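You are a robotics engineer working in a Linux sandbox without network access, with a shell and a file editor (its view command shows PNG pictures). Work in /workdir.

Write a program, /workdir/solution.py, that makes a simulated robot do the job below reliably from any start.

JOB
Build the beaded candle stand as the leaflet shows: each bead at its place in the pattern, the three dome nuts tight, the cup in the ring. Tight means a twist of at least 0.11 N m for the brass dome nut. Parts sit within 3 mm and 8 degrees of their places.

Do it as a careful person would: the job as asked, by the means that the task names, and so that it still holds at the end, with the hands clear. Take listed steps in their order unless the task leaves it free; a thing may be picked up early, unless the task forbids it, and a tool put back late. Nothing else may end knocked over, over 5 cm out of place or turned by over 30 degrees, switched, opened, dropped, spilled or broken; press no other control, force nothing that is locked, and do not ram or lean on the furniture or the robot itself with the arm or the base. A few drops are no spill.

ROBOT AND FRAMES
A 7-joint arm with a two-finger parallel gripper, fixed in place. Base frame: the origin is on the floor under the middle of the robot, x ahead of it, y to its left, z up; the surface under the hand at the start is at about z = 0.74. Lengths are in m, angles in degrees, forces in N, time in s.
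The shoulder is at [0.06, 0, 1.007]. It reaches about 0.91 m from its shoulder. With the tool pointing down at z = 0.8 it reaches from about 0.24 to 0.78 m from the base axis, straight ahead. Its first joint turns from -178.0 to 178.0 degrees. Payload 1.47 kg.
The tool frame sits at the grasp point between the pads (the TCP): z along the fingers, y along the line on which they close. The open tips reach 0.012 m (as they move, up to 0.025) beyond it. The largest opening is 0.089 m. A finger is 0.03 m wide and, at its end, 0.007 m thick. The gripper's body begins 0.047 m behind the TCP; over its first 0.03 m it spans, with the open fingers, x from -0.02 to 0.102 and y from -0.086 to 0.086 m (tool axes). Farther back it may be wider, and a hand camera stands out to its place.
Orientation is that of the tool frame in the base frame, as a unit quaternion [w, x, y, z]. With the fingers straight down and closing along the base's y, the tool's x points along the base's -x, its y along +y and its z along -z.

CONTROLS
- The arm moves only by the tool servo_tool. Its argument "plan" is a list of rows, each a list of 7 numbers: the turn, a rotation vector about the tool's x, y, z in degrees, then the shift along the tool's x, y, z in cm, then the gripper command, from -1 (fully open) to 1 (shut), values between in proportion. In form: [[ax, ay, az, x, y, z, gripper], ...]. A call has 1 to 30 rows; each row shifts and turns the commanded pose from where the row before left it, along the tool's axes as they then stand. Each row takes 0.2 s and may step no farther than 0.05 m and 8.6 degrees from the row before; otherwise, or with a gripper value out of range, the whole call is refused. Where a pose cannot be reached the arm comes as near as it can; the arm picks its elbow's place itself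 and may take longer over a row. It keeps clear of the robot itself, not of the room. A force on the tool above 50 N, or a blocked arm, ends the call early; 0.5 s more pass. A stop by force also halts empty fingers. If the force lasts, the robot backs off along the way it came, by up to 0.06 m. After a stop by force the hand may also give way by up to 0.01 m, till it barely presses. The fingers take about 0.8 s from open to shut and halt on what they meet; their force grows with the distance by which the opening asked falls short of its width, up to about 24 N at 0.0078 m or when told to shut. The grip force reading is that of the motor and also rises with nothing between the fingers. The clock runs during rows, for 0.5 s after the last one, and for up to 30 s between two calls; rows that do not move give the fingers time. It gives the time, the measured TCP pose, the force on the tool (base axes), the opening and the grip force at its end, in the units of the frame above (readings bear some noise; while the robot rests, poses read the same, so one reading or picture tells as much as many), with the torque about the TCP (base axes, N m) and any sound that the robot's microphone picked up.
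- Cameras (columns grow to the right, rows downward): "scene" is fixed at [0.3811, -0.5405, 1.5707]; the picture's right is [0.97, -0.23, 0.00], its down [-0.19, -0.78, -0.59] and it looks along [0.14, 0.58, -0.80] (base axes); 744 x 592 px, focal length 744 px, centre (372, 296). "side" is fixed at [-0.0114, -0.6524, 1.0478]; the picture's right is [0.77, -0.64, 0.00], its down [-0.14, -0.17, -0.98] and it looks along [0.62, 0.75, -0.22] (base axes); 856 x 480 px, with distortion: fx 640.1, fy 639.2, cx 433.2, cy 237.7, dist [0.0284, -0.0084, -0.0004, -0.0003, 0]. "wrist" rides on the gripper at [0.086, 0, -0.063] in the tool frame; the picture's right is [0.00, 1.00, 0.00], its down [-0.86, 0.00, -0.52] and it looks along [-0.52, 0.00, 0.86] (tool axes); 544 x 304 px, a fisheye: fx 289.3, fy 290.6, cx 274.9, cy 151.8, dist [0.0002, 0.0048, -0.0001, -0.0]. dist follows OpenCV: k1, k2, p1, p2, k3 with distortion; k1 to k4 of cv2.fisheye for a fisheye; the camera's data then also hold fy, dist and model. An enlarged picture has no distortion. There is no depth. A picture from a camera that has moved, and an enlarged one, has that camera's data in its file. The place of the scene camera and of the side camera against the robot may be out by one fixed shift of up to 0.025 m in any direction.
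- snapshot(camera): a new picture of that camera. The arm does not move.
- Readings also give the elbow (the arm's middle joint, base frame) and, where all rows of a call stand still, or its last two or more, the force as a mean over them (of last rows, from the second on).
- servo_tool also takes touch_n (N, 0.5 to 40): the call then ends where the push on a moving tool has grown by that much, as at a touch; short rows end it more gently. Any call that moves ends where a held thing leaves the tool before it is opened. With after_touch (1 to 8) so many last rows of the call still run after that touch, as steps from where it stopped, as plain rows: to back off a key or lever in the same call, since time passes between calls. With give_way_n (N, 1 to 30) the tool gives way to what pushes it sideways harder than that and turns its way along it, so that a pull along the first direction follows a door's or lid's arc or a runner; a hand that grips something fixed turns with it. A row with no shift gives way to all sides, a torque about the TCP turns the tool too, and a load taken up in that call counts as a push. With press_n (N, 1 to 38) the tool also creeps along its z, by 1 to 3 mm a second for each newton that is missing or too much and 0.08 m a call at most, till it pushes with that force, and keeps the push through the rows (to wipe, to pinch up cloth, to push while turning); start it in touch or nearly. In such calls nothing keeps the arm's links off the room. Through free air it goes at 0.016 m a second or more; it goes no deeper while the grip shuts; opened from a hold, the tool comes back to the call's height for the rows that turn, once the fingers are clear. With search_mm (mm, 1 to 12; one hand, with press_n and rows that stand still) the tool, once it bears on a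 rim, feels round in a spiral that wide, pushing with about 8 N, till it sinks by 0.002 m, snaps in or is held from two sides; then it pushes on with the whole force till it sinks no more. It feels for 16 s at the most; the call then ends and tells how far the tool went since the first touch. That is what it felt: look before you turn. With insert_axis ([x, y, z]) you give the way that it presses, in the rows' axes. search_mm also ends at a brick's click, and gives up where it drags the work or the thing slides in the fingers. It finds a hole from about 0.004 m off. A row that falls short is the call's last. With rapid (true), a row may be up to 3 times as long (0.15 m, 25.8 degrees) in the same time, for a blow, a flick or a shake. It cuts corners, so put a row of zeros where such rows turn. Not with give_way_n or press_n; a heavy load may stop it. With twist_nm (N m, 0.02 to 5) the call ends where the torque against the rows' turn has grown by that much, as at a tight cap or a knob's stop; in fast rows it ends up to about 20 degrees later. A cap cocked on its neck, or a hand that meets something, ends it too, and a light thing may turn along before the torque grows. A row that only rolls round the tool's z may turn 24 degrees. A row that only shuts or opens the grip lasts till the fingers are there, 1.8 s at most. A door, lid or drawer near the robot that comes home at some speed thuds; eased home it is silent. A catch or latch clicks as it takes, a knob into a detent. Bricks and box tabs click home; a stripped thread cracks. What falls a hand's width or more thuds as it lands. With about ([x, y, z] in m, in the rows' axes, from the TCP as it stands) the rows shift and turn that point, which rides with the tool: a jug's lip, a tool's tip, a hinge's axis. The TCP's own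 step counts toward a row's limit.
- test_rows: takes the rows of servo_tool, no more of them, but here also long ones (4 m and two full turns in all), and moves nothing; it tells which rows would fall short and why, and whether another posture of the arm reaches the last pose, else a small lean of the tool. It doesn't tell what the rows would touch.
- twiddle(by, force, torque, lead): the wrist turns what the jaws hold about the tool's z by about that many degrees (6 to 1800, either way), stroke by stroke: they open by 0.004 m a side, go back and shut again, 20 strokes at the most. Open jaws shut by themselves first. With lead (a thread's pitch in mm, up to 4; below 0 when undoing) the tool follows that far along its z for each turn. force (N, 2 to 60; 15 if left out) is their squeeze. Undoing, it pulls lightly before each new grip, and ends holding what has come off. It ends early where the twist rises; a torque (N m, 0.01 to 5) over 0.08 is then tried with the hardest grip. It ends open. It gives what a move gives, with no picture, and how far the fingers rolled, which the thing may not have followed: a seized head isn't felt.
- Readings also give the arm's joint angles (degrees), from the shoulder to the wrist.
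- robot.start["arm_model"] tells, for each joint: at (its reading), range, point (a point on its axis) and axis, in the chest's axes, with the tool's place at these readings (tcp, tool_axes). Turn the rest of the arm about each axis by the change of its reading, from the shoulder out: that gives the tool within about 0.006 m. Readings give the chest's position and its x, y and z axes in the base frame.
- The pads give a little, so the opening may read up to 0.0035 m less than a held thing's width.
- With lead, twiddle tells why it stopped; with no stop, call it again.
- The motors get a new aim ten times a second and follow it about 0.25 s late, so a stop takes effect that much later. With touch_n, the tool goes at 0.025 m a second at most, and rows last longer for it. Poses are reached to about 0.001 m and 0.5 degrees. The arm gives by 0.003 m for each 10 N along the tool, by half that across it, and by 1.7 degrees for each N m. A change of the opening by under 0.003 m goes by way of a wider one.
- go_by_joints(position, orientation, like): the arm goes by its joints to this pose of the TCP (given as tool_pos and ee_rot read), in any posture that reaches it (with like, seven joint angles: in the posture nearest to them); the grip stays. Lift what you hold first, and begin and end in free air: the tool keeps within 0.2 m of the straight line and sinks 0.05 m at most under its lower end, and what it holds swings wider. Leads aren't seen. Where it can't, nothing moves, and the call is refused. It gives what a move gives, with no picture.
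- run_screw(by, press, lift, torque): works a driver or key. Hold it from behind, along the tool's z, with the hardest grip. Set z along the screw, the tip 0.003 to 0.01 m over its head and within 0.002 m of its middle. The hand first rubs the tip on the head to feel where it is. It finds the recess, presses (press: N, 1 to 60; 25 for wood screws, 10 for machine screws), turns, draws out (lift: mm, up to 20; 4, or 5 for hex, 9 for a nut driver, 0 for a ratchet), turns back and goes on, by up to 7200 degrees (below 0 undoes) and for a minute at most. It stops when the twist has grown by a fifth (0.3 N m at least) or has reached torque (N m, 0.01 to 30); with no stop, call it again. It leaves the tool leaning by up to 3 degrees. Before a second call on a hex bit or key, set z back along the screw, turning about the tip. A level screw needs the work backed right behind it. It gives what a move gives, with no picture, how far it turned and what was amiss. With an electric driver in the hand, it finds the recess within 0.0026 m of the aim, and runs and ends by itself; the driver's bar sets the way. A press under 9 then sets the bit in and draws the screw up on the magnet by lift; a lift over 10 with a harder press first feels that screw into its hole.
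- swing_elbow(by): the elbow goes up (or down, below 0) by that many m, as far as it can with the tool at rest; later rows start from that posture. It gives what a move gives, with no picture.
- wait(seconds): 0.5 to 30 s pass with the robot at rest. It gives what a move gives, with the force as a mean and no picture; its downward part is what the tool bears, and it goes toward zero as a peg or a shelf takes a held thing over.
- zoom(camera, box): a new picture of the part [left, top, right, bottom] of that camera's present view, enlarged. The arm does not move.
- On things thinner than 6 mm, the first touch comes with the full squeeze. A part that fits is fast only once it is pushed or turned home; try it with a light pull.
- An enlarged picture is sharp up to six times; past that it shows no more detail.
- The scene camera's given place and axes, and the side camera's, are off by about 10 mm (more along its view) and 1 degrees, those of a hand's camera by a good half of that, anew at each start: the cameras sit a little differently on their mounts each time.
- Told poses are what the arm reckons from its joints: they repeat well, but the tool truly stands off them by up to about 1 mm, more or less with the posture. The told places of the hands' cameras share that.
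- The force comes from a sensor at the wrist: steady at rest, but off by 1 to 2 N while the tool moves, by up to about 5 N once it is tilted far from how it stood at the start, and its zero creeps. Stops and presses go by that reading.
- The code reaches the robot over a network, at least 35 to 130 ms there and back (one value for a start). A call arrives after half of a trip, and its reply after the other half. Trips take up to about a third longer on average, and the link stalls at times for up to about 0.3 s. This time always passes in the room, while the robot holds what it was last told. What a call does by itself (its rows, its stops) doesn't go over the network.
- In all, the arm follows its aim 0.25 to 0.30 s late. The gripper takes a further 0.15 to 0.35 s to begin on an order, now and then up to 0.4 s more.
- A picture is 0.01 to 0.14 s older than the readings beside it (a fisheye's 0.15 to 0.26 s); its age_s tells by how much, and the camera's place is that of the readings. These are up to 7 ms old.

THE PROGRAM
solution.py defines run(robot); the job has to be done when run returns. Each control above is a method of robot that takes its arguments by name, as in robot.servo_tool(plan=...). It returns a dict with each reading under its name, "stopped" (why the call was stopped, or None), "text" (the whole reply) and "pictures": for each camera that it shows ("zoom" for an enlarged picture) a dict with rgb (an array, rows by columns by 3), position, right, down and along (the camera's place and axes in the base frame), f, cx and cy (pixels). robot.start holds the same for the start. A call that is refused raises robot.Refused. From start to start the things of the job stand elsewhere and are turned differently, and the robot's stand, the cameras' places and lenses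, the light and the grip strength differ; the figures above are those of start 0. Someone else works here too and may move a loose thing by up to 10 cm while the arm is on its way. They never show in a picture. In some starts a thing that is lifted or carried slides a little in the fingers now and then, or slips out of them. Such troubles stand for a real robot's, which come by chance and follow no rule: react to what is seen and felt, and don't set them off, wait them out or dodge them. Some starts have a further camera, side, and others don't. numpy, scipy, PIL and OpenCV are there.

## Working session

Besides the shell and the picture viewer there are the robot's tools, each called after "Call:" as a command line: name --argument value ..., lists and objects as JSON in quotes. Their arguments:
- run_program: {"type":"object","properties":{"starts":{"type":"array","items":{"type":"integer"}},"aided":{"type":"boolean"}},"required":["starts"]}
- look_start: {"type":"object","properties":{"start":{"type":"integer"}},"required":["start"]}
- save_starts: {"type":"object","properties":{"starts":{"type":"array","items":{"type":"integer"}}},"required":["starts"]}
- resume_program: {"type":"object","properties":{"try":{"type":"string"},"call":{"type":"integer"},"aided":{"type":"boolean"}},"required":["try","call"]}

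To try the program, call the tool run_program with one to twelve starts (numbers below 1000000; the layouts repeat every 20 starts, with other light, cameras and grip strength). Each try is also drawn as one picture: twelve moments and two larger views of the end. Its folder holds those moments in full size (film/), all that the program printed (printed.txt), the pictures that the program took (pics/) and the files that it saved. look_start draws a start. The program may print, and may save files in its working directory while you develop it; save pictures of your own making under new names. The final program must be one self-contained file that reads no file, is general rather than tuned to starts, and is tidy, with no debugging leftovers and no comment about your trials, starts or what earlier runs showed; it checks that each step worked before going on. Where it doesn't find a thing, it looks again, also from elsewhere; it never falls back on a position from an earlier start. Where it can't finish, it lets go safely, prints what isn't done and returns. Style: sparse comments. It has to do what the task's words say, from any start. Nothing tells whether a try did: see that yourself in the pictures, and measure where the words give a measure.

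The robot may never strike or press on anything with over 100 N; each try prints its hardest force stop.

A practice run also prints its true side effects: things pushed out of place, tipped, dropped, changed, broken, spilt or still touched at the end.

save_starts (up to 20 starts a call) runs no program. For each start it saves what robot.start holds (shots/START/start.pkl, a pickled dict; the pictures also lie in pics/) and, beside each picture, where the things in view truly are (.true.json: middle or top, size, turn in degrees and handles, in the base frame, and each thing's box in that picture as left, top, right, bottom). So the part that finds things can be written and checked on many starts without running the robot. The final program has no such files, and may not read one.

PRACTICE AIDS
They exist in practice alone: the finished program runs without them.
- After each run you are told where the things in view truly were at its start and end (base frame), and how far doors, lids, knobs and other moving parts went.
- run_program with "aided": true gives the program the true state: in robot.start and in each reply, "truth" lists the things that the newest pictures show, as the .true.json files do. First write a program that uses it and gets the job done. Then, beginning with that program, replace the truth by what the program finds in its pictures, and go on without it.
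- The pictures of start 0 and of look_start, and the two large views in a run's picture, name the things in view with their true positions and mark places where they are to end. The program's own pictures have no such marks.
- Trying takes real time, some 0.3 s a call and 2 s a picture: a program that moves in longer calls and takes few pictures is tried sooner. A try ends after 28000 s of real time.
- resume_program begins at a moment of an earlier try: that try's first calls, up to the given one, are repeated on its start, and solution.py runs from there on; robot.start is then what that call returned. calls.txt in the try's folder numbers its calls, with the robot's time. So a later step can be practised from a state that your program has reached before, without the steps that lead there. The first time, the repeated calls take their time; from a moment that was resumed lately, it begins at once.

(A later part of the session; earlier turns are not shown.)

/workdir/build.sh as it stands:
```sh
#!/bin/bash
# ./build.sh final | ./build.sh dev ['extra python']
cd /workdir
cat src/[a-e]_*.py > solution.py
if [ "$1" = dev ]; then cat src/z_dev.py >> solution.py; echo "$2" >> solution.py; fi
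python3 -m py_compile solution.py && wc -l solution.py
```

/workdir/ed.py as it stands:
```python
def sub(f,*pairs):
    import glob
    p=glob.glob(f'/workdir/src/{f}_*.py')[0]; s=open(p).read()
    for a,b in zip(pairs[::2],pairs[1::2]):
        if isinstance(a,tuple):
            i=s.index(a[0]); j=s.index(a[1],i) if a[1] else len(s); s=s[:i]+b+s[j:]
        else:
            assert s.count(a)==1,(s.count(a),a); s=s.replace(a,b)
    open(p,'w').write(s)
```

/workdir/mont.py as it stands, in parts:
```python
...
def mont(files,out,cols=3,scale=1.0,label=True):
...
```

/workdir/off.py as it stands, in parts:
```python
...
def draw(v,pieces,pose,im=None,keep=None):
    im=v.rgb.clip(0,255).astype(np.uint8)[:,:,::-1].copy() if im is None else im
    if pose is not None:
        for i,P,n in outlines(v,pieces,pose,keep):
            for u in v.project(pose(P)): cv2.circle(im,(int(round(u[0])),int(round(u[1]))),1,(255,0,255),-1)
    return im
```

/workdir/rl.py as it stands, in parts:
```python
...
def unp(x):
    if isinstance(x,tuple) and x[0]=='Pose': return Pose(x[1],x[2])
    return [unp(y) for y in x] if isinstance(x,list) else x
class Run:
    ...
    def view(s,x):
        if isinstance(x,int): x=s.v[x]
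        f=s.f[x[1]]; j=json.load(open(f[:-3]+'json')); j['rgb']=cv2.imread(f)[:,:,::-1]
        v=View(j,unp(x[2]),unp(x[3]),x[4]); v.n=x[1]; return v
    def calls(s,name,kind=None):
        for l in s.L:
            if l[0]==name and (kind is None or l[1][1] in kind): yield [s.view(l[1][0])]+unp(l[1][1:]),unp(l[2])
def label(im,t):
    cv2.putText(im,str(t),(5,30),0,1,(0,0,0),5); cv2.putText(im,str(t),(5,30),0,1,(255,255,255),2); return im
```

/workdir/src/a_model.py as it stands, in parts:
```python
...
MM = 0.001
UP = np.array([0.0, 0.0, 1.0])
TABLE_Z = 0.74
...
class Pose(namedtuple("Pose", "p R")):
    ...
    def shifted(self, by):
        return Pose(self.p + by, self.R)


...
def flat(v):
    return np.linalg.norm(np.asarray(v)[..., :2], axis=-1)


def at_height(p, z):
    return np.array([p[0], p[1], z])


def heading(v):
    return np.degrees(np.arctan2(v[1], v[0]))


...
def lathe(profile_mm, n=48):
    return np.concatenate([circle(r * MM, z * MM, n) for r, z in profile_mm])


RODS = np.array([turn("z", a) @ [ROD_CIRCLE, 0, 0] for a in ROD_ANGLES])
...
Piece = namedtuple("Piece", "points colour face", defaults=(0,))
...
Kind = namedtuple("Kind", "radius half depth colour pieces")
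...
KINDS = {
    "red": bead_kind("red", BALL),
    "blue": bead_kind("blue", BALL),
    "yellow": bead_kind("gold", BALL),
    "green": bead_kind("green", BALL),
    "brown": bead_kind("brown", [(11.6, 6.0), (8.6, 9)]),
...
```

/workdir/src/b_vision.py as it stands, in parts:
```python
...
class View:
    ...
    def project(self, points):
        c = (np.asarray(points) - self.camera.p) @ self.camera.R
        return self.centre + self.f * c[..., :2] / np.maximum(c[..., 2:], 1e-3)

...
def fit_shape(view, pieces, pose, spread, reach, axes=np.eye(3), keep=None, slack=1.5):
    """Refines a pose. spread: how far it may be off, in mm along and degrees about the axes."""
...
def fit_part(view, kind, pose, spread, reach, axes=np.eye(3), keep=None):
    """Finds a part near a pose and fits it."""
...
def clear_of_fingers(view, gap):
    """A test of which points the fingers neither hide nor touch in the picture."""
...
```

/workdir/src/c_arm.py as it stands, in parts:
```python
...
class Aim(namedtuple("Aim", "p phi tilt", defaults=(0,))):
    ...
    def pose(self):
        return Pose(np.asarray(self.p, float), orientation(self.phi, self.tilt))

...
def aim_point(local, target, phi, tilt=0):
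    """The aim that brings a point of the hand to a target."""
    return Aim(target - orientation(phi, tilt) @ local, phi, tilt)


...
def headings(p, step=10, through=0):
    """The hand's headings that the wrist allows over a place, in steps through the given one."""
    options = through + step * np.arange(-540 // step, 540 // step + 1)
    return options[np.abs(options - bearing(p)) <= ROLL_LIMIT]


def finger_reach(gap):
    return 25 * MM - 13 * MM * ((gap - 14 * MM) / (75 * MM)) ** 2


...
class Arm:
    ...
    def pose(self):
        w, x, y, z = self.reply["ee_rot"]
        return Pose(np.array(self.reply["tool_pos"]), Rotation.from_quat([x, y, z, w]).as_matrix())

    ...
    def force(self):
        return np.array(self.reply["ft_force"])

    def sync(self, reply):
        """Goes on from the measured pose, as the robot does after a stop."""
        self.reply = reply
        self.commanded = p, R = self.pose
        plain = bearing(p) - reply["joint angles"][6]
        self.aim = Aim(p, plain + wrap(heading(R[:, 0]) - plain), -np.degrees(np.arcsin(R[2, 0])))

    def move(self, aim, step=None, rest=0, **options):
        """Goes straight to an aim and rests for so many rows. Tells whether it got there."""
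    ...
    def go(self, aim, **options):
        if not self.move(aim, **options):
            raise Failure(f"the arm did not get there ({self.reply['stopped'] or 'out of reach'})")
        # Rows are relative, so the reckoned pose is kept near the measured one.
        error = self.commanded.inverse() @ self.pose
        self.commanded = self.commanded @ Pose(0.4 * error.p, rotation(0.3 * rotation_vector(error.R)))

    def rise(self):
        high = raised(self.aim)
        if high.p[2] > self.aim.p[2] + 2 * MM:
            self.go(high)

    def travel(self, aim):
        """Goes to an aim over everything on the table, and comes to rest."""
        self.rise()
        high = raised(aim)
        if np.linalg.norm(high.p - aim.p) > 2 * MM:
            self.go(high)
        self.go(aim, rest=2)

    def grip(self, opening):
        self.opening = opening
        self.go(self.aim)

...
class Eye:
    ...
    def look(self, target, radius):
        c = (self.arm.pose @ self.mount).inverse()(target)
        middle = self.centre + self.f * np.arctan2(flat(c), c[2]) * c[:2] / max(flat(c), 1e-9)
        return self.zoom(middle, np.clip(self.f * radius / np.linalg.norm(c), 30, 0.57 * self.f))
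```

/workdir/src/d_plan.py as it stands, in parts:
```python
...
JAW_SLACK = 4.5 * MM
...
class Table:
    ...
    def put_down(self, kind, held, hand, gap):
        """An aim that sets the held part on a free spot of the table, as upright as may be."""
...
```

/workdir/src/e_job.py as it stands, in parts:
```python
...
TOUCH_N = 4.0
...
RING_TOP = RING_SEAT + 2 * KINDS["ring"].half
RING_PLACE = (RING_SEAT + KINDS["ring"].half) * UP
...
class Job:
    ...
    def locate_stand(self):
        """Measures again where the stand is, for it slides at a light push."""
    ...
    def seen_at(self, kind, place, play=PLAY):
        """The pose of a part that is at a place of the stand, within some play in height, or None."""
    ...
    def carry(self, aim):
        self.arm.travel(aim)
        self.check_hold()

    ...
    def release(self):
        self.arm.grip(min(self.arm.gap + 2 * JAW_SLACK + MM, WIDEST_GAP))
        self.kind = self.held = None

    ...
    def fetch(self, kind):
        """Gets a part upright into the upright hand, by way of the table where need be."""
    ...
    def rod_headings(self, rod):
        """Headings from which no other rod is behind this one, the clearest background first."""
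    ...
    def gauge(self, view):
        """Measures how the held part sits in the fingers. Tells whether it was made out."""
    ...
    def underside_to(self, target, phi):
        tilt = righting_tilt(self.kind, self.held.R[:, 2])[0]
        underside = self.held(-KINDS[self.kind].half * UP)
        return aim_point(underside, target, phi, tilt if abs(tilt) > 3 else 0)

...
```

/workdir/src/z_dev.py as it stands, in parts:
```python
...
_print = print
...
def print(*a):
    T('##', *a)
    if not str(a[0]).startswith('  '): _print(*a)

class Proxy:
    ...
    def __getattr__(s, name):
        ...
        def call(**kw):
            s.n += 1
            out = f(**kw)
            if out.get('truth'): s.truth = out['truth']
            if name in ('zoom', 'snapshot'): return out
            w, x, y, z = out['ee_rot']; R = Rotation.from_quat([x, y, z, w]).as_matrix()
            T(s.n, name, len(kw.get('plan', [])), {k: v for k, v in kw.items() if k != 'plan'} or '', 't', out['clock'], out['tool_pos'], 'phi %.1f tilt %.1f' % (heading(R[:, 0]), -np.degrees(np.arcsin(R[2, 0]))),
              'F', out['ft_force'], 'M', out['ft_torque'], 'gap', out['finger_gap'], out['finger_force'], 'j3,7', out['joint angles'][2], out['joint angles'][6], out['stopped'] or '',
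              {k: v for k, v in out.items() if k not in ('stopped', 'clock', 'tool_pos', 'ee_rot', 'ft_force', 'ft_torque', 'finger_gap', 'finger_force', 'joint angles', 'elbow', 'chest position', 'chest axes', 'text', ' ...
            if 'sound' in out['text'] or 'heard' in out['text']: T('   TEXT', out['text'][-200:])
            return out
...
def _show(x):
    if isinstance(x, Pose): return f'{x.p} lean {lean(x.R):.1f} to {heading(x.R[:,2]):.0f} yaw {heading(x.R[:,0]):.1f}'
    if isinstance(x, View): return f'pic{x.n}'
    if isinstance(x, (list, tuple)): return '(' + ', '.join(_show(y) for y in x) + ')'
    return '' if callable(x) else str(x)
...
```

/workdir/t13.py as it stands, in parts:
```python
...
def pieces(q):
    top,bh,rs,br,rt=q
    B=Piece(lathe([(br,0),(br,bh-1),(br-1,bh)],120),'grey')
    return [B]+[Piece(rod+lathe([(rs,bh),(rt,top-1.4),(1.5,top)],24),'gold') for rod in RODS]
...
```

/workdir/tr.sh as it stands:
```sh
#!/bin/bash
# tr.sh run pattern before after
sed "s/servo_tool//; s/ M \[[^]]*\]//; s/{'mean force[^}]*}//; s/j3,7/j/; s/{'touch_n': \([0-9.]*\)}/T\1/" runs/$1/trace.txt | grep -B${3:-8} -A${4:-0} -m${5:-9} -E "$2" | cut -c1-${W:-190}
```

```bash
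cd /workdir && python3 - <<'E'
from ed import sub
sub('a','CUP_FOOT = 11.3 * MM','CUP_FOOT = 12 * MM',
('    "cup": Kind(','    "ring": Kind('),'''    "cup": Kind(26.8 * MM, 17 * MM, -4 * MM, "gold",
                [Piece(lathe([(21.7, -17), (26.8, -5), (26.8, 17)], 72), "gold"),
                 Piece(lathe([(25.5, 17)], 72), "hole", 1)]),
''')
sub('b','count = 36 if piece.colour == "hole" else 100','count = 36 if piece.colour == "hole" and np.ptp(piece.points[:, 0]) < 10 * MM else 100')
E
cat > t44.py <<'E'
from rl import *
ims=[]
for s in (23,24,25,29):
    r=Run(f'014_start{s}')
    for a,o in list(r.calls('find_held',['nut']))[:3]:
        v=a[0]
        im=draw(v,KINDS[a[1]].pieces,v.hand@o,keep=clear_of_fingers(v,a[3]))
        u=v.project((v.hand@o).p).astype(int)
        print(s,v.n,(a[2].p/MM).round(1),(o.p/MM).round(1))
        ims.append(label(im[max(u[1]-190,0):u[1]+150,u[0]-170:u[0]+170].copy(),f'{s} {a[0].n}'))
mont.mont(ims,'tmp/m.png',4,1.2)
E
python3 t44.py; for s in 23 24 25 27 29; do echo == $s; W=150 ./tr.sh 014_start$s "find_held.*nut" 1 3 9 | grep -E "find_tip|T4|T6|##" ; done
```

```text
23 415 [-0.2  0.  18. ] [-1.1 -0.4 18. ]
23 458 [ 0.3  0.  18.4] [-0.8 -0.3 18.4]
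23 485 [ 0.3  0.  17.5] [-0.2 -0.3 17.5]
24 487 [-0.1  0.  17.6] [-0.9  0.1 17.6]
24 510 [ 0.2  0.  17.9] [-1.   0.  17.9]
24 534 [-0.4  0.  17.6] [-1.1  0.  17.6]
25 404 [ 0.   0.  18.8] [-1.8 -0.3 18.8]
25 434 [-0.1  0.  18.3] [-0.6 -0.2 18.3]
25 461 [ 1.   0.  18.3] [ 0.3 -0.3 18.3]
29 420 [ 0.1  0.  17.6] [-0.8 -0.1 17.6]
29 447 [ 0.3  0.  17.7] [-0.4 -0.1 17.7]
29 507 [-0.1  0.  18.1] [-0.2 -0.1 18.1]
== 23
   find_tip (pic415, [ 0.5809 -0.0654  0.865 ], 0.00799999999999998) -> [ 0.581  -0.0649  0.865 ] [0.9]
417  11 T4.0 t 609.5 [0.5824, -0.0656, 0.8909] phi -0.3 tilt -0.1 F [0.2, -0.1, 0.4] gap 0.0203 25.5 j 46.2 5.6 stopped in row 11: the force on the to
418  4 T6.0 t 611.1 [0.5826, -0.0652, 0.8909] phi -0.3 tilt -0.1 F [-0.2, -0.1, 0.4] gap 0.0203 26.2 j 45.8 6.2 stopped in row 4: the force on the too
   find_tip (pic458, [0.5785 0.0227 0.865 ], 0.00799999999999998) -> [0.5785 0.0231 0.865 ] [0.87]
460  11 T4.0 t 840.3 [0.5793, 0.0224, 0.8908] phi 1.3 tilt 0.0 F [0.4, -0.4, 0.7] gap 0.0206 25.6 j 29.3 8.1 stopped in row 11: the force on the tool 
461  4 T6.0 t 841.7 [0.5795, 0.0224, 0.8908] phi 1.3 tilt -0.1 F [-0.8, -0.6, 4.4] gap 0.0206 25.9 j 29.3 8.1  
   find_tip (pic485, [ 0.657  -0.0204  0.865 ], 0.00799999999999998) -> [ 0.6572 -0.02    0.865 ] [0.83]
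487  11 T4.0 t 1032.7 [0.6572, -0.0202, 0.8884] phi 0.3 tilt -0.0 F [-0.8, -0.5, 2.3] gap 0.0206 26.1 j 1.5 -1.7  
== 24
   find_tip (pic487, [ 0.5809 -0.1655  0.865 ], 0.00799999999999998) -> [ 0.5807 -0.1651  0.865 ] [0.88]
489  11 T4.0 t 719.1 [0.581, -0.1656, 0.8881] phi -0.0 tilt 0.1 F [-1.8, 0.4, 1.0] gap 0.0208 27.9 j 31.2 -8.4  
   find_tip (pic510, [ 0.579  -0.0767  0.865 ], 0.00799999999999998) -> [ 0.5787 -0.0768  0.865 ] [0.9]
512  11 T4.0 t 904.6 [0.5804, -0.0766, 0.8907] phi 0.5 tilt -0.2 F [0.1, 0.6, 0.8] gap 0.0208 27.6 j -0.5 -8.8 stopped in row 11: the force on the too
513  4 T6.0 t 906.0 [0.5805, -0.0767, 0.8907] phi 0.5 tilt -0.3 F [-0.1, 1.4, 5.2] gap 0.0208 28.0 j -0.5 -9.0  
   find_tip (pic534, [ 0.6568 -0.1206  0.865 ], 0.00799999999999998) -> [ 0.6569 -0.1206  0.865 ] [0.85]
536  11 T4.0 t 1093.6 [0.6583, -0.1207, 0.8902] phi 0.1 tilt 0.1 F [-0.1, 1.1, 1.4] gap 0.0204 28.0 j -1.6 -12.0 stopped in row 11: the force on the t
537  4 T6.0 t 1095.0 [0.6585, -0.1207, 0.8902] phi 0.1 tilt -0.0 F [-0.7, 1.2, 3.9] gap 0.0204 27.7 j -1.6 -12.0  
== 25
   find_tip (pic404, [ 0.5811 -0.114   0.865 ], 0.00799999999999998) -> [ 0.581  -0.1142  0.865 ] [0.82]
406  11 T4.0 t 578.7 [0.5814, -0.1159, 0.8905] phi -60.0 tilt 0.1 F [-0.5, -0.8, 2.1] gap 0.0204 20.7 j -10.6 44.8  
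   find_tip (pic434, [ 0.5811 -0.0242  0.865 ], 0.00799999999999998) -> [ 0.5796 -0.0251  0.865 ] [0.9]
436  11 T4.0 t 849.4 [0.5806, -0.0258, 0.8912] phi -3.8 tilt 0.1 F [-0.6, -0.3, -0.1] gap 0.0208 20.9 j -7.7 -0.8 stopped in row 11: the force on the 
437  4 T6.0 t 850.8 [0.5808, -0.0258, 0.8911] phi -3.8 tilt -0.1 F [-0.8, -1.0, 4.4] gap 0.0208 21.6 j -7.7 -0.7  
   find_tip (pic461, [ 0.6557 -0.0724  0.865 ], 0.00799999999999998) -> [ 0.6554 -0.0722  0.865 ] [0.86]
463  11 T4.0 t 1041.7 [0.6545, -0.0725, 0.889] phi -2.4 tilt -0.1 F [-0.7, -0.3, 0.2] gap 0.0208 20.7 j -2.7 -5.7  
== 27
   find_tip (pic404, [ 0.5806 -0.1642  0.865 ], 0.00799999999999998) -> [ 0.5806 -0.1649  0.865 ] [0.83]
406  11 T4.0 t 553.1 [0.5812, -0.1657, 0.8904] phi -60.3 tilt -0.3 F [0.4, -0.2, 2.5] gap 0.0207 27.6 j -18.0 38.0  
407  1 T6.0 t 553.9 [0.5812, -0.1656, 0.8904] phi -60.3 tilt -0.3 F [0.4, -0.1, 2.6] gap 0.0207 27.6 j -18.0 38.0  
   find_tip (pic590, [ 0.5806 -0.0768  0.865 ], 0.00799999999999998) -> [ 0.5795 -0.0769  0.865 ] [0.91]
592  11 T4.0 t 938.6 [0.5812, -0.0769, 0.8905] phi -1.0 tilt -0.0 F [-0.4, 0.4, -0.6] gap 0.0207 28.0 j -39.8 -17.7 stopped in row 11: the force on th
593  3 T6.0 t 939.8 [0.5814, -0.0769, 0.8905] phi -1.0 tilt -0.0 F [-1.8, 0.6, 3.1] gap 0.0207 28.3 j -39.8 -17.8  
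   find_tip (pic666, [ 0.6566 -0.1198  0.865 ], 0.00799999999999998) -> [ 0.6567 -0.12    0.865 ] [0.91]
668  11 T4.0 t 1189.7 [0.6575, -0.1201, 0.8905] phi -0.3 tilt -0.1 F [-1.5, 0.8, 2.7] gap 0.0207 27.9 j 12.3 -6.7  
669  1 T6.0 t 1190.5 [0.6575, -0.1201, 0.8905] phi -0.3 tilt -0.1 F [-1.4, 0.8, 2.7] gap 0.0207 28.0 j 12.3 -6.7  
== 29
   find_tip (pic420, [ 0.6304 -0.0638  0.865 ], 0.00799999999999998) -> [ 0.63  -0.064  0.865] [0.87]
422  11 T4.0 t 620.8 [0.6309, -0.064, 0.8903] phi -0.2 tilt 0.1 F [-0.3, 0.0, 0.6] gap 0.0209 26.6 j -7.6 -8.7 stopped in row 11: the force on the too
423  4 T6.0 t 622.1 [0.6312, -0.0641, 0.8902] phi -0.2 tilt 0.0 F [-1.8, 0.2, 5.1] gap 0.0209 26.5 j -7.6 -8.7  
   find_tip (pic447, [0.6307 0.0257 0.865 ], 0.00799999999999998) -> [0.6296 0.0249 0.865 ] [0.91]
449  11 T4.0 t 814.1 [0.6305, 0.025, 0.8904] phi -0.9 tilt 0.1 F [0.0, -0.1, 1.0] gap 0.0209 27.2 j -5.1 1.9 stopped in row 11: the force on the tool 
450  4 T6.0 t 815.5 [0.6306, 0.025, 0.8904] phi -0.9 tilt -0.0 F [-2.0, 0.0, 5.4] gap 0.0209 27.0 j -5.1 1.9  
   find_tip (pic507, [ 0.7081 -0.0184  0.865 ], 0.00799999999999998) -> [ 0.7074 -0.0188  0.865 ] [0.89]
509  11 T4.0 t 1050.5 [0.7069, -0.0193, 0.8892] phi -0.6 tilt 0.2 F [-0.7, -0.7, 0.1] gap 0.0209 27.0 j 21.1 6.7 stopped in row 11: the force on the t
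```

View /workdir/tmp/m.png

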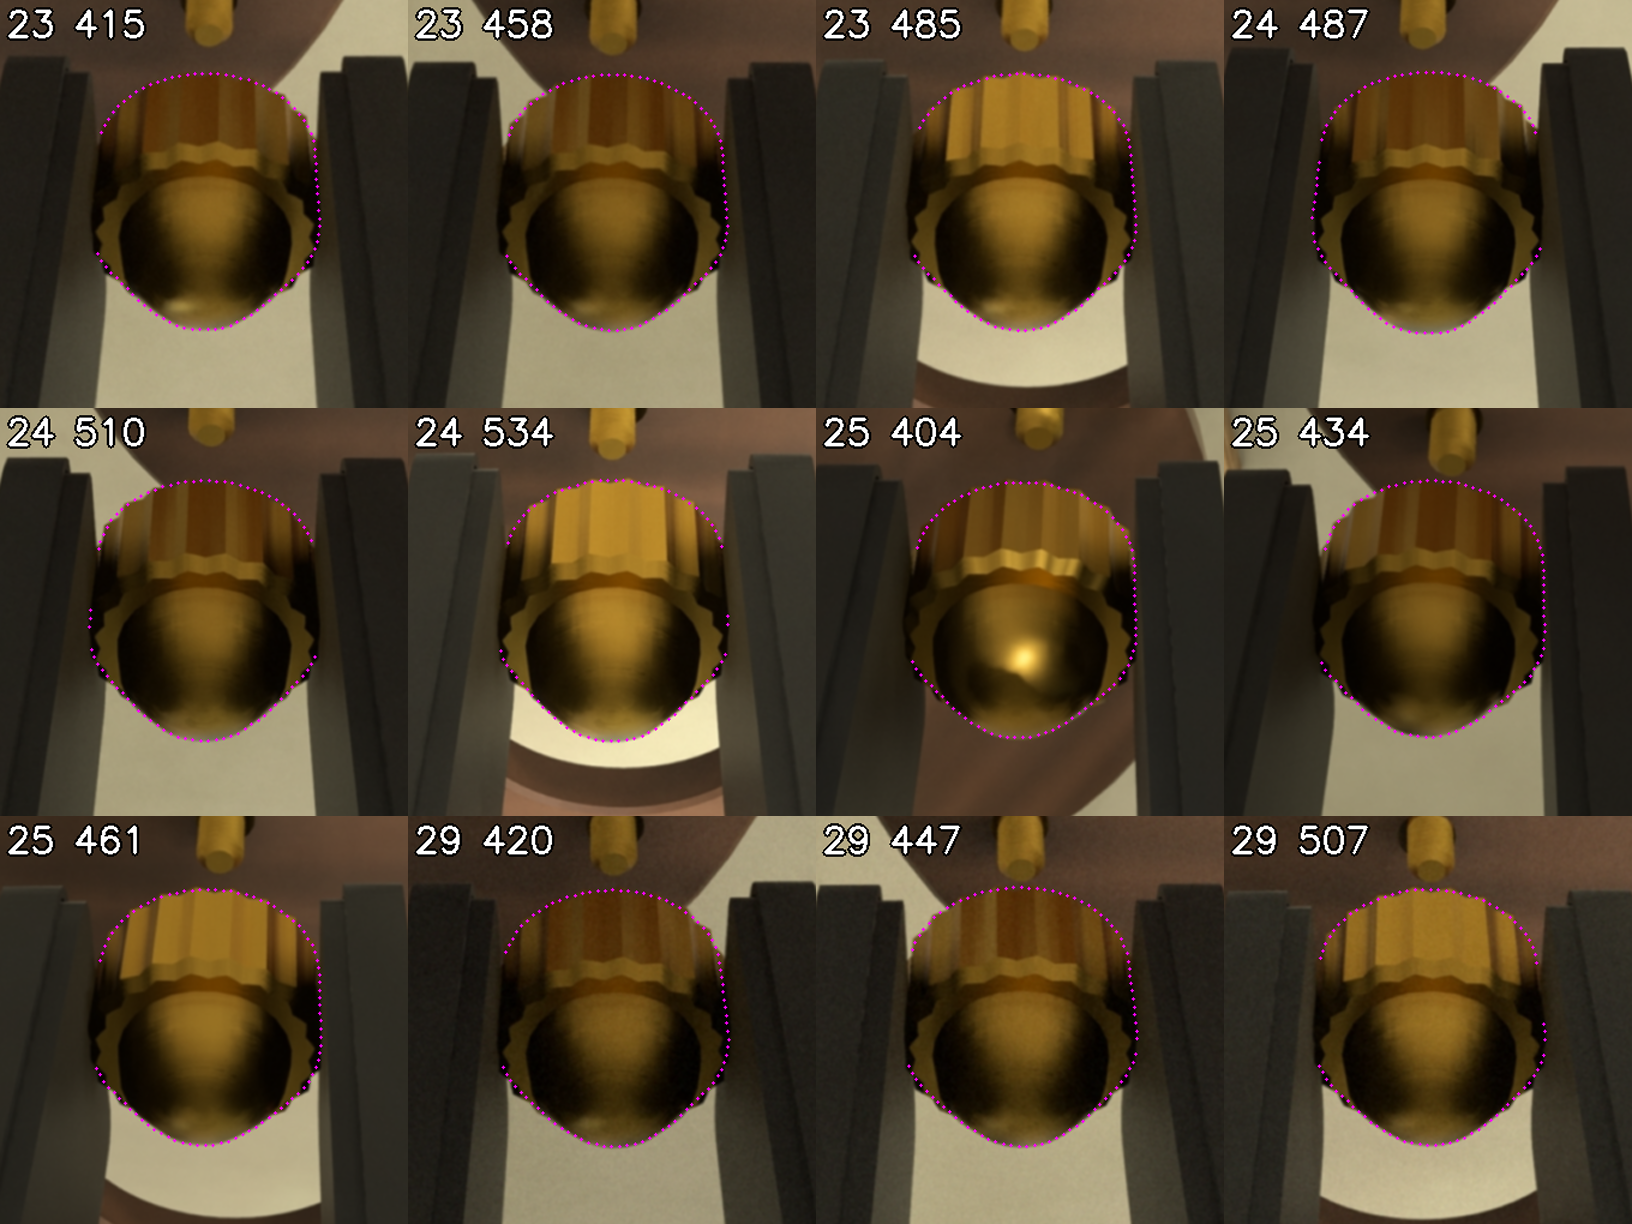

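```bash
cd /workdir && cat > t45.py <<'E'
from rl import *
for n in ['012_start31']+[f'014_start{s}' for s in (23,24,25,27,29)]:
    r=Run(n)
    # all stand views after nuts: ring + nuts in one picture
    for l in r.L:
        if l[0]=='find_stand' and l[2] is not None:
            fitted=l[1][1]; 
            nuts=[p for k,p in fitted if k=='nut']
            if len(nuts)<3: continue
            v=r.view(l[1][0]); st=unp(l[2]); out=[]
            ring=fit_shape(v,KINDS['ring'].pieces[:2],st@Pose(RING_PLACE,np.eye(3)),(3,3,.01,.01,.01,.01),2*MM).pose
            for p in nuts:
                due=st(p)+ring.p-st(RING_PLACE)
                f=fit_part(v,'nut',Pose(due,np.eye(3)),(3,3,3,.01,.01,.01),3*MM)
                if f.support[0]<.5: continue
                d=f.pose.p-v.camera.p; t=((due-v.camera.p)[:2]@d[:2])/(d[:2]@d[:2]); q=v.camera.p+t*d
                out.append((round(flat(d)/-d[2],2),round((q[2]-.857)/MM,1),round((t-1)*100,1),round(f.support[0],2)))
            print(n,v.n,((ring.p-st(RING_PLACE))/MM).round(1),out)
    for a,o in r.calls('find_fitted',['nut']):
        if o:
            v=a[0]; due=a[2].p
            f=fit_part(v,'nut',Pose(due,np.eye(3)),(3,3,3,.01,.01,.01),4*MM)
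            d=f.pose.p-v.camera.p; t=((due-v.camera.p)[:2]@d[:2])/(d[:2]@d[:2]); q=v.camera.p+t*d
            print('   ',v.n,(round(flat(d)/-d[2],2),round((q[2]-.857)/MM,1),round((t-1)*100,1),round(f.support[0],2)))
E
python3 t45.py
```

```text
012_start31 504 [ 0.1 -0.  -0. ] [(0.42, 9.5, -3.6, 0.82), (0.84, 8.8, 2.8, 0.78)]
012_start31 525 [ 0.1  0.3 -0. ] [(0.48, 8.4, -0.4, 0.86), (1.08, 9.1, -1.4, 0.68), (0.79, 8.8, 1.4, 0.81)]
    436 (0.88, 12.5, -2.7, 0.8)
    457 (0.86, 10.2, -1.3, 0.03)
    461 (0.86, 9.9, -0.9, 0.79)
    502 (0.84, 8.2, 0.3, 0.78)
014_start23 495 [-0.1  0.2 -0. ] [(0.44, 8.4, 0.3, 0.86), (1.04, 9.2, 0.7, 0.51), (0.81, 9.2, 0.4, 0.87)]
014_start23 534 [-0.   0.2 -0. ] [(0.43, 8.5, 0.3, 0.87), (1.02, 9.1, 0.5, 0.87), (0.79, 9.4, 0.9, 0.87)]
014_start23 542 [-0.   0.2 -0. ] [(0.43, 8.5, 0.2, 0.83), (1.02, 9.1, 0.5, 0.86), (0.8, 9.4, 0.5, 0.85)]
014_start23 581 [-0.2  0.1  0. ] [(1.02, 8.1, 0.0, 0.78), (0.44, 10.2, -3.2, 0.74), (0.78, 9.6, 0.9, 0.77)]
014_start23 589 [-0.   0.2 -0. ] [(0.43, 8.4, 0.5, 0.87), (1.03, 9.0, 0.7, 0.88), (0.8, 9.2, 1.2, 0.85)]
014_start23 628 [-0.1 -0.   0. ] [(1.03, 8.2, 0.4, 0.79), (0.45, 9.8, -2.2, 0.73), (0.79, 9.7, 1.1, 0.77)]
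014_start23 636 [-0.   0.2 -0. ] [(0.43, 8.3, 0.0, 0.85), (1.03, 8.9, 0.4, 0.88), (0.8, 9.3, 0.9, 0.85)]
    429 (0.84, 12.0, -1.3, 0.82)
    472 (0.82, 9.0, 1.2, 0.78)
    493 (0.81, 8.5, 0.4, 0.8)
014_start24 550 [ 0.6 -0.6 -0. ] [(0.44, 11.5, -2.0, 0.81), (1.07, 10.2, 0.0, 0.51), (0.82, 9.8, 0.4, 0.84)]
014_start24 589 [ 0.4 -0.3  0. ] [(1.08, 8.2, 3.2, 0.81), (0.46, 8.8, -2.2, 0.77), (0.83, 8.3, 3.6, 0.83)]
014_start24 597 [ 0.6 -0.5 -0. ] [(0.45, 11.0, -1.4, 0.82), (1.08, 9.8, 0.6, 0.86), (0.83, 10.3, -0.1, 0.86)]
    495 (0.84, 8.6, -0.4, 0.79)
    521 (0.87, 11.3, -1.4, 0.82)
    548 (0.85, 8.9, 0.2, 0.82)
014_start25 471 [ 0.5 -0.3 -0. ] [(0.43, 10.9, -0.9, 0.86), (0.79, 9.0, 0.4, 0.8)]
014_start25 510 [ 0.5 -0.4  0. ] [(1.01, 8.6, 3.6, 0.86), (0.45, 9.9, -3.5, 0.74), (0.77, 8.1, 3.3, 0.82)]
014_start25 518 [ 0.5 -0.3 -0. ] [(0.44, 9.7, -0.4, 0.84), (1.01, 9.4, 1.2, 0.84), (0.79, 10.0, -0.3, 0.81)]
    413 (0.83, 13.6, -2.6, 0.57)
    421 (0.81, 11.3, -2.2, 0.82)
    448 (0.83, 12.3, -1.5, 0.75)
    469 (0.81, 9.7, -0.8, 0.8)
014_start27 682 [ 0.3 -0.1  0. ] [(0.46, 9.4, -2.7, 0.77), (0.82, 9.2, 2.8, 0.81)]
    415 (0.85, 10.4, -0.4, 0.79)
    604 (0.87, 13.6, -2.4, 0.84)
    680 (0.84, 10.9, -1.1, 0.78)
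014_start29 517 [-0.3 -0.  -0. ] [(0.42, 8.8, -0.4, 0.87), (1.0, 9.4, -2.2, 0.66), (0.75, 10.2, -0.7, 0.82)]
014_start29 556 [-0.3 -0.   0. ] [(1.02, 8.6, 2.0, 0.79), (0.43, 9.6, -4.0, 0.76), (0.81, 9.8, 1.7, 0.81)]
014_start29 564 [-0.3 -0.1  0. ] [(1.01, 8.4, 2.1, 0.78), (0.41, 9.4, -2.6, 0.77), (0.8, 9.9, 2.1, 0.82)]
    434 (0.83, 11.1, -1.4, 0.82)
    461 (0.82, 12.3, -1.7, 0.82)
    515 (0.8, 8.4, 0.7, 0.81)
```

```bash
cd /workdir && cat > t46.py <<'E'
from rl import *
import collections
for n in ['012_start31']+[f'014_start{s}' for s in (23,24,25,27,29)]:
    r=Run(n); D=collections.defaultdict(list)
    for l in r.L:
        if l[0]=='find_held' and l[2] is not None:
            kind=l[1][1]; pr=unp(l[1][2]).p; o=unp(l[2]).p; cam=unp(l[1][0][3]).p
            q=cam+(o-cam)*(pr[2]-cam[2])/(o[2]-cam[2])
            D[kind if kind in('nut','cup','ring','white','brown') else 'ball'].append(np.r_[q[0]-pr[0],o[2]-pr[2]]/MM)
    print(n,{k:np.median(v,0).round(1).tolist() for k,v in D.items()})
E
python3 t46.py;  W=170 ./tr.sh 014_start23 "find_held.*nut" 9 12 1
```

```text
012_start31 {'brown': [-0.8, -0.8], 'ball': [-0.6, -0.7], 'white': [-0.6, -0.9], 'ring': [-0.4, 0.3], 'nut': [-0.7, 0.8], 'cup': [-0.0, 0.9]}
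014_start23 {'brown': [-0.5, -0.7], 'ball': [-0.6, -0.9], 'white': [-0.4, -0.8], 'ring': [0.2, 0.5], 'nut': [-0.8, 0.0], 'cup': [-0.8, 0.4]}
014_start24 {'brown': [-0.7, -0.3], 'ball': [-0.3, -0.5], 'white': [-0.4, -0.7], 'ring': [-0.4, 0.3], 'nut': [-0.9, 0.0], 'cup': [-0.6, 0.4]}
014_start25 {'brown': [-0.6, -0.5], 'ball': [-0.4, -0.7], 'white': [-0.2, -0.6], 'ring': [0.0, 0.8], 'nut': [-0.7, 0.0], 'cup': [-0.5, 0.6]}
014_start27 {'brown': [-0.5, -0.8], 'ball': [-0.5, -1.1], 'white': [-0.5, -1.1], 'ring': [-0.5, 0.1], 'nut': [-0.9, -0.0], 'cup': [-1.5, 0.2]}
014_start29 {'brown': [-0.4, -0.9], 'ball': [-0.8, -1.2], 'white': [-0.7, -0.9], 'ring': [-1.2, 0.0], 'nut': [-0.7, -0.0], 'cup': [-1.1, -0.0]}
   find_part (pic407, nut, [ 0.381 -0.034  0.749]) -> [ 0.378  -0.0529  0.7505] lean 0.0 to -45 yaw -3.3 [0.85]
408  2  t 593.4 [0.3778, -0.0529, 0.8222] phi -100.0 tilt -0.1 F [0.3, -0.3, 0.0] gap 0.0301 0.0 j 52.0 71.9  
409  3 T4.0 t 596.4 [0.3785, -0.0525, 0.767] phi -100.0 tilt -0.1 F [0.1, -0.2, 0.0] gap 0.0301 0.0 j 61.7 85.8  
410  1  t 597.6 [0.3786, -0.0525, 0.767] phi -100.0 tilt -0.1 F [0.1, -0.4, 0.1] gap 0.0203 26.0 j 61.7 85.8  
411  3  t 598.8 [0.3778, -0.052, 0.8225] phi -99.9 tilt -0.1 F [0.4, 0.0, -0.6] gap 0.0203 26.0 j 53.5 71.0  
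412  5  t 600.4 [0.3781, -0.0518, 0.9304] phi -99.9 tilt -0.1 F [0.7, -0.8, -1.0] gap 0.0203 25.7 j 40.6 69.2  
413  14  t 603.8 [0.582, -0.066, 0.9291] phi -0.1 tilt 0.2 F [0.6, -0.4, -0.2] gap 0.0203 25.9 j 48.2 3.9  
414  3  t 605.0 [0.5803, -0.0651, 0.9084] phi -0.2 tilt 0.2 F [0.2, -0.3, -0.4] gap 0.0203 26.1 j 47.2 4.9  
   find_tip (pic415, [ 0.5809 -0.0654  0.865 ], 0.00799999999999998) -> [ 0.581  -0.0649  0.865 ] [0.9]
   find_held (pic415, nut, [-0.0002  0.      0.018 ] lean 179.9 to -51 yaw -96.7) -> [-0.0011 -0.0004  0.018 ] lean 179.9 to -51 yaw -96.7 [0.73]
416  5  t 606.7 [0.5826, -0.0656, 0.8956] phi -0.3 tilt 0.2 F [-0.1, -0.2, -0.5] gap 0.0203 25.6 j 46.3 5.8  
417  11 T4.0 t 609.5 [0.5824, -0.0656, 0.8909] phi -0.3 tilt -0.1 F [0.2, -0.1, 0.4] gap 0.0203 25.5 j 46.2 5.6 stopped in row 11: the force on the tool changed by as muc
418  4 T6.0 t 611.1 [0.5826, -0.0652, 0.8909] phi -0.3 tilt -0.1 F [-0.2, -0.1, 0.4] gap 0.0203 26.2 j 45.8 6.2 stopped in row 4: the force on the tool changed by as much
419  4  t 612.5 [0.5824, -0.0658, 0.8926] phi 0.2 tilt -0.1 F [0.4, -0.5, -0.5] gap 0.0203 26.1 j 46.1 5.1  
420  7 T4.0 t 614.5 [0.5827, -0.0657, 0.8907] phi 0.2 tilt -0.1 F [0.5, -0.8, 0.4] gap 0.0203 25.9 j 46.0 5.2 stopped in row 7: the force on the tool changed by as much a
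421  4 T6.0 t 616.3 [0.5828, -0.0657, 0.8907] phi 0.2 tilt -0.1 F [0.6, -0.2, 0.7] gap 0.0203 25.8 j 45.9 5.1 stopped in row 4: the force on the tool changed by as much a
422  4  t 617.7 [0.5806, -0.0653, 0.8927] phi -0.3 tilt 0.2 F [0.3, -0.2, -0.3] gap 0.0203 26.0 j 45.8 5.8  
423  6 T4.0 t 619.9 [0.5803, -0.0654, 0.8888] phi -0.3 tilt 0.3 F [-0.1, 0.1, 0.4] gap 0.0203 25.8 j 45.5 6.0 stopped in row 6: the force on the tool changed by as much a
424 twiddle 0 {'by': 1080, 'lead': 0.8, 'torque': 0.16} t 681.1 [0.5814, -0.0665, 0.8876] phi -160.8 tilt -0.0 F [0.4, -0.3, 0.2] gap 0.0315 0.0 j -11.3 150.3  
425 twiddle 0 {'by': 1080, 'lead': 0.8, 'torque': 0.16} t 741.1 [0.5805, -0.067, 0.886] phi -171.4 tilt 0.3 F [0.3, -0.2, 0.2] gap 0.0315 0.0 j -20.3 158.7  
426 twiddle 0 {'by': 1080, 'lead': 0.8, 'torque': 0.16} t 783.4 [0.581, -0.0672, 0.8854] phi 41.5 tilt -0.1 F [0.4, -0.3, 0.2] gap 0.0318 0.0 j 3.7 -48.3 the twist at the
427  2  t 784.4 [0.5805, -0.0671, 0.9303] phi 41.4 tilt -0.3 F [0.5, -0.3, 0.3] gap 0.0318 0.0 j 3.7 -48.3  
```

```bash
cd /workdir; cat tmp/x2.py; grep "== step \(18\|19\|20\|21\)" runs/014_start2[3457]/trace.txt
```

```text
STOP=0
def AFTER(s):
    a=s.arm
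    a.reset_posture(Aim(np.array([0.5, 0.0, SURVEY_Z]), 90))
    for p in ([.6,0,.96],[.35,.1,.93],[.42,-.1,.93],[.7,.25,.95],[.47,0,.93]):
        a.travel(Aim(np.array(p),100)); a.travel(Aim(np.array(p),-100))
        r0=a.reply
        try:
            r=s.robot.swing_elbow(by=0.3); a.sync(r)
            print(p,r0['joint angles'],r0['elbow'][2],'->',r['joint angles'],r['elbow'][2],round(r['clock']-r0['clock'],1),np.subtract(r['tool_pos'],r0['tool_pos']).round(4),r['stopped'],r['text'][-120:].split('\n')[-1])
        except s.robot.Refused as e: print(p,r0['joint angles'],'refused',e)
runs/014_start23/trace.txt:== step 18 dome nut on the front right rod call 386
runs/014_start23/trace.txt:== step 19 dome nut on the front left rod call 429
runs/014_start23/trace.txt:== step 20 dome nut on the back rod call 472
runs/014_start23/trace.txt:== step 21 cup call 493
runs/014_start24/trace.txt:== step 18 dome nut on the front right rod call 458
runs/014_start24/trace.txt:== step 19 dome nut on the front left rod call 495
runs/014_start24/trace.txt:== step 20 dome nut on the back rod call 521
runs/014_start24/trace.txt:== step 21 cup call 548
runs/014_start25/trace.txt:== step 18 dome nut on the front right rod call 389
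runs/014_start25/trace.txt:== step 19 dome nut on the front left rod call 421
runs/014_start25/trace.txt:== step 20 dome nut on the back rod call 448
runs/014_start25/trace.txt:== step 21 cup call 469
runs/014_start27/trace.txt:== step 18 dome nut on the front right rod call 391
runs/014_start27/trace.txt:== step 19 dome nut on the front left rod call 415
runs/014_start27/trace.txt:== step 20 dome nut on the back rod call 604
runs/014_start27/trace.txt:== step 21 cup call 680
```

```bash
cd /workdir && cat > tmp/x3.py <<'E'
RESUME=("014_start25",21)
STOP=21
def AFTER(s):
    a=s.arm
    s.locate_stand(); _print(_show(s.table.stand))
    ring = s.seen_at("ring", RING_PLACE)
    bore = at_height(ring.p, TABLE_Z + RING_TOP); _print('bore',bore)
    s.fetch('cup')
    phi=sorted(headings(bore, 60, heading(s.table.stand.R[:, 1])), key=abs)[0]
    s.carry(s.underside_to(bore + 30 * MM * UP, phi))
    s.gauge(s.eye.look((a.pose @ s.held).p, 0.05)); _print(_show(s.held))
    aim=s.underside_to(bore,phi); _print(aim)
    def show(t): 
        r=a.reply; _print(t,r['clock'],((a.pose.p-aim.p)/MM).round(1),r['ft_force'],r['stopped'])
    for off,kw in (((0,0),None),((1.5,0),dict(press_n=8,search_mm=3)),((0,-1.5),dict(press_n=5,give_way_n=1)),((-3,1),dict(press_n=8,search_mm=4)),((0,0),dict(press_n=8,search_mm=3))):
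        o=aim.shifted(np.r_[off,0]*MM)
        a.go(o.shifted(4*MM*UP),step=4*MM,rest=1); show(f'== {off} {kw}')
        a.move(o.shifted(-13*MM*UP),step=2.5*MM,touch_n=4); show('touch')
        if kw:
            try:
                r=s.robot.servo_tool(plan=[[0]*6+[1]]*10,**kw); a.sync(r); show('press'); _print(r['text'].split('\n')[0][:300] , '|', r['text'][-200:].split('\n')[-1])
            except s.robot.Refused as e: _print(e)
        a.move(a.aim._replace(p=at_height(a.aim.p,aim.p[2]+30*MM)),step=4*MM,touch_n=8,rest=2); show('up')
        v=s.eye.look((a.pose @ s.held).p, 0.05); s.gauge(v); _print(_show(s.held))
    s.put_down()
    s.locate_stand(); _print(_show(s.table.stand))
    for rod in range(3):
        nut=s.table.stand(RODS[rod] + (RING_TOP + KINDS["nut"].half) * UP)
        a.opening = 2 * (KINDS["nut"].radius + JAW_SLACK)
        local = (finger_reach(2 * KINDS["nut"].radius) - KINDS["nut"].depth + MM) * UP
        aim = aim_point(local, nut, s.rod_headings(rod)[0])
        a.travel(aim.shifted(25 * MM * UP)); a.go(aim, touch_n=TOUCH_N); a.grip(0)
        out=[]
        for k in range(8):
            r=s.robot.servo_tool(plan=[[0,0,1 if k else 0,0,0,0,1]]*2+[[0]*6+[1]]*2); out.append(r['ft_torque'][2])
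        _print(rod,out); a.sync(r); s.release(); a.rise()
    s.locate_stand(); _print(_show(s.table.stand))
E
./build.sh dev "$(cat tmp/x3.py)"
```

```text
1583 solution.py
```

Call:
resume_program --try "014_start25" --call 469

```text
start 25: the program ran to its end; ended at 1361 s after 92 calls; force stops 0; side effects: none; picture: runs/015_start25/film.png
truly, at the start (base frame, m): brown wooden bead middle [0.745, 0.094, 0.757], turned -10.0 degrees; brown wooden bead middle [0.433, 0.191, 0.749], turned -162.0 degrees; brown wooden bead middle [0.632, 0.135, 0.757], turned -90.0 degrees; red round bead middle [0.578, 0.078, 0.757], turned -90.0 degrees; yellow round bead middle [0.508, 0.21, 0.757], turned -67.0 degrees; blue round bead middle [0.578, 0.192, 0.757], turned -90.0 degrees; blue round bead middle [0.706, 0.204, 0.757], turned -33.0 degrees; red round bead middle [0.757, 0.149, 0.757], turned 18.0 degrees; yellow round bead middle [0.401, 0.125, 0.749], turned -82.0 degrees; yellow round bead middle [0.578, 0.135, 0.757], turned -90.0 degrees; blue round bead middle [0.749, 0.317, 0.749], turned 122.0 degrees; red round bead middle [0.686, 0.078, 0.757], turned -90.0 degrees; white faceted bead middle [0.621, 0.05, 0.757], turned -68.0 degrees; white faceted bead middle [0.686, 0.135, 0.757], turned -90.0 degrees; white faceted bead middle [0.651, 0.298, 0.749], turned -17.0 degrees; wooden top ring middle [0.692, -0.27, 0.762], turned -90.0 degrees
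truly, at the end (base frame, m): brown wooden bead middle [0.657, -0.077, 0.768], turned -171.0 degrees; brown wooden bead middle [0.575, -0.115, 0.768], turned -143.0 degrees; brown wooden bead middle [0.583, -0.025, 0.768], turned -98.0 degrees; red round bead middle [0.657, -0.078, 0.786], turned -96.0 degrees; yellow round bead middle [0.575, -0.116, 0.804], turned -132.0 degrees; blue round bead middle [0.574, -0.115, 0.786], turned -62.0 degrees; blue round bead middle [0.656, -0.078, 0.804], turned 51.0 degrees; red round bead middle [0.575, -0.116, 0.822], turned 143.0 degrees; yellow round bead middle [0.583, -0.025, 0.786], turned -16.0 degrees; yellow round bead middle [0.657, -0.078, 0.822], turned -95.0 degrees; blue round bead middle [0.583, -0.026, 0.822], turned -142.0 degrees; red round bead middle [0.583, -0.026, 0.804], turned -36.0 degrees; white faceted bead middle [0.575, -0.116, 0.84], turned -133.0 degrees; white faceted bead middle [0.583, -0.026, 0.84], turned -35.0 degrees; white faceted bead middle [0.657, -0.078, 0.84], turned -19.0 degrees; wooden top ring middle [0.605, -0.073, 0.853], turned -95.0 degrees
much as was asked; the commanded pose now lies on the row's line, as far along as the tool got
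press 1233.8 [ -1.    0.  -12.3] [0.0, 0.0, 0.2] stopped in row 10: it sank and bears again, or is held from two sides; the commanded pose is now the measured one
clock: 1233.8 | stopped in row 10: it sank and bears again, or is held from two sides; the commanded pose is now the measured one
up 1237.0 [-1.   0.  30.2] [0.1, 0.1, -1.0] None
[-0.0002 -0.0001  0.025 ] lean 179.4 to 10 yaw -91.3
== (0, -1.5) {'press_n': 5, 'give_way_n': 1} 1239.3 [ 0.5 -1.3  3.6] [0.5, 0.1, -1.5] None
touch 1240.8 [ 0.5 -1.2 -3.1] [-0.1, -0.2, -1.2] stopped in row 5: the force on the tool changed by as much as was asked; the commanded pose now lies on the row's line, as far along as the tool got
press 1243.4 [  0.2  -1.1 -12.6] [-0.1, 0.7, 4.7] None
clock: 1243.4 | chest axes: [[1.0, 0.0, 0.0001], [0.0, 1.0, 0.0], [-0.0001, 0.0, 1.0]]
up 1246.6 [-0.7 -1.6 26.5] [0.4, 0.2, -1.4] None
[-0.0001 -0.0001  0.025 ] lean 179.7 to 40 yaw -91.2
== (-3, 1) {'press_n': 8, 'search_mm': 4} 1248.9 [-4.   1.1  0.2] [0.5, 0.4, -1.3] None
touch 1250.4 [-2.5  0.7 -1.7] [0.8, -0.8, -0.8] stopped in row 5: the force on the tool changed by as much as was asked; the commanded pose now lies on the row's line, as far along as the tool got
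press 1269.0 [ -4.1  -1.6 -13.5] [8.9, -4.2, 7.2] None
clock: 1269.0 | chest axes: [[1.0, 0.0, -0.0001], [0.0, 1.0, 0.0001], [0.0001, -0.0001, 1.0]]
up 1272.2 [-9.2  1.6 22.6] [-0.1, -0.1, -1.6] None
[ 0.0003 -0.0001  0.0228] lean 179.7 to -142 yaw -91.5
== (0, 0) {'press_n': 8, 'search_mm': 3} 1274.2 [0.9 0.4 3.8] [0.4, 0.2, -1.3] None
touch 1276.0 [-0.  -1.1 -4. ] [-0.6, -0.2, -0.8] stopped in row 6: the force on the tool changed by as much as was asked; the commanded pose now lies on the row's line, as far along as the tool got
press 1282.3 [ -1.9  -1.8 -15.2] [-0.1, -0.1, 0.1] stopped in row 10: it sank and bears again, or is held from two sides; the commanded pose is now the measured one
clock: 1282.3 | stopped in row 10: it sank and bears again, or is held from two sides; the commanded pose is now the measured one
up 1285.7 [-2.3 -1.9 30.2] [0.1, 0.0, -1.9] None
[ 0.0002 -0.0001  0.0223] lean 178.8 to -5 yaw -91.4
[ 0.6045 -0.0731  0.74  ] lean 0.0 to 35 yaw -4.8
0 [-0.03, 0.03, 0.04, 0.04, 0.05, 0.08, 0.12, 0.07]
1 [-0.04, 0.05, -0.01, -0.02, 0.05, 0.07, 0.07, 0.06]
2 [0.01, 0.08, 0.08, -0.03, 0.07, 0.08, 0.03, 0.07]
[ 0.6047 -0.0721  0.74  ] lean 0.0 to 49 yaw -5.3
```

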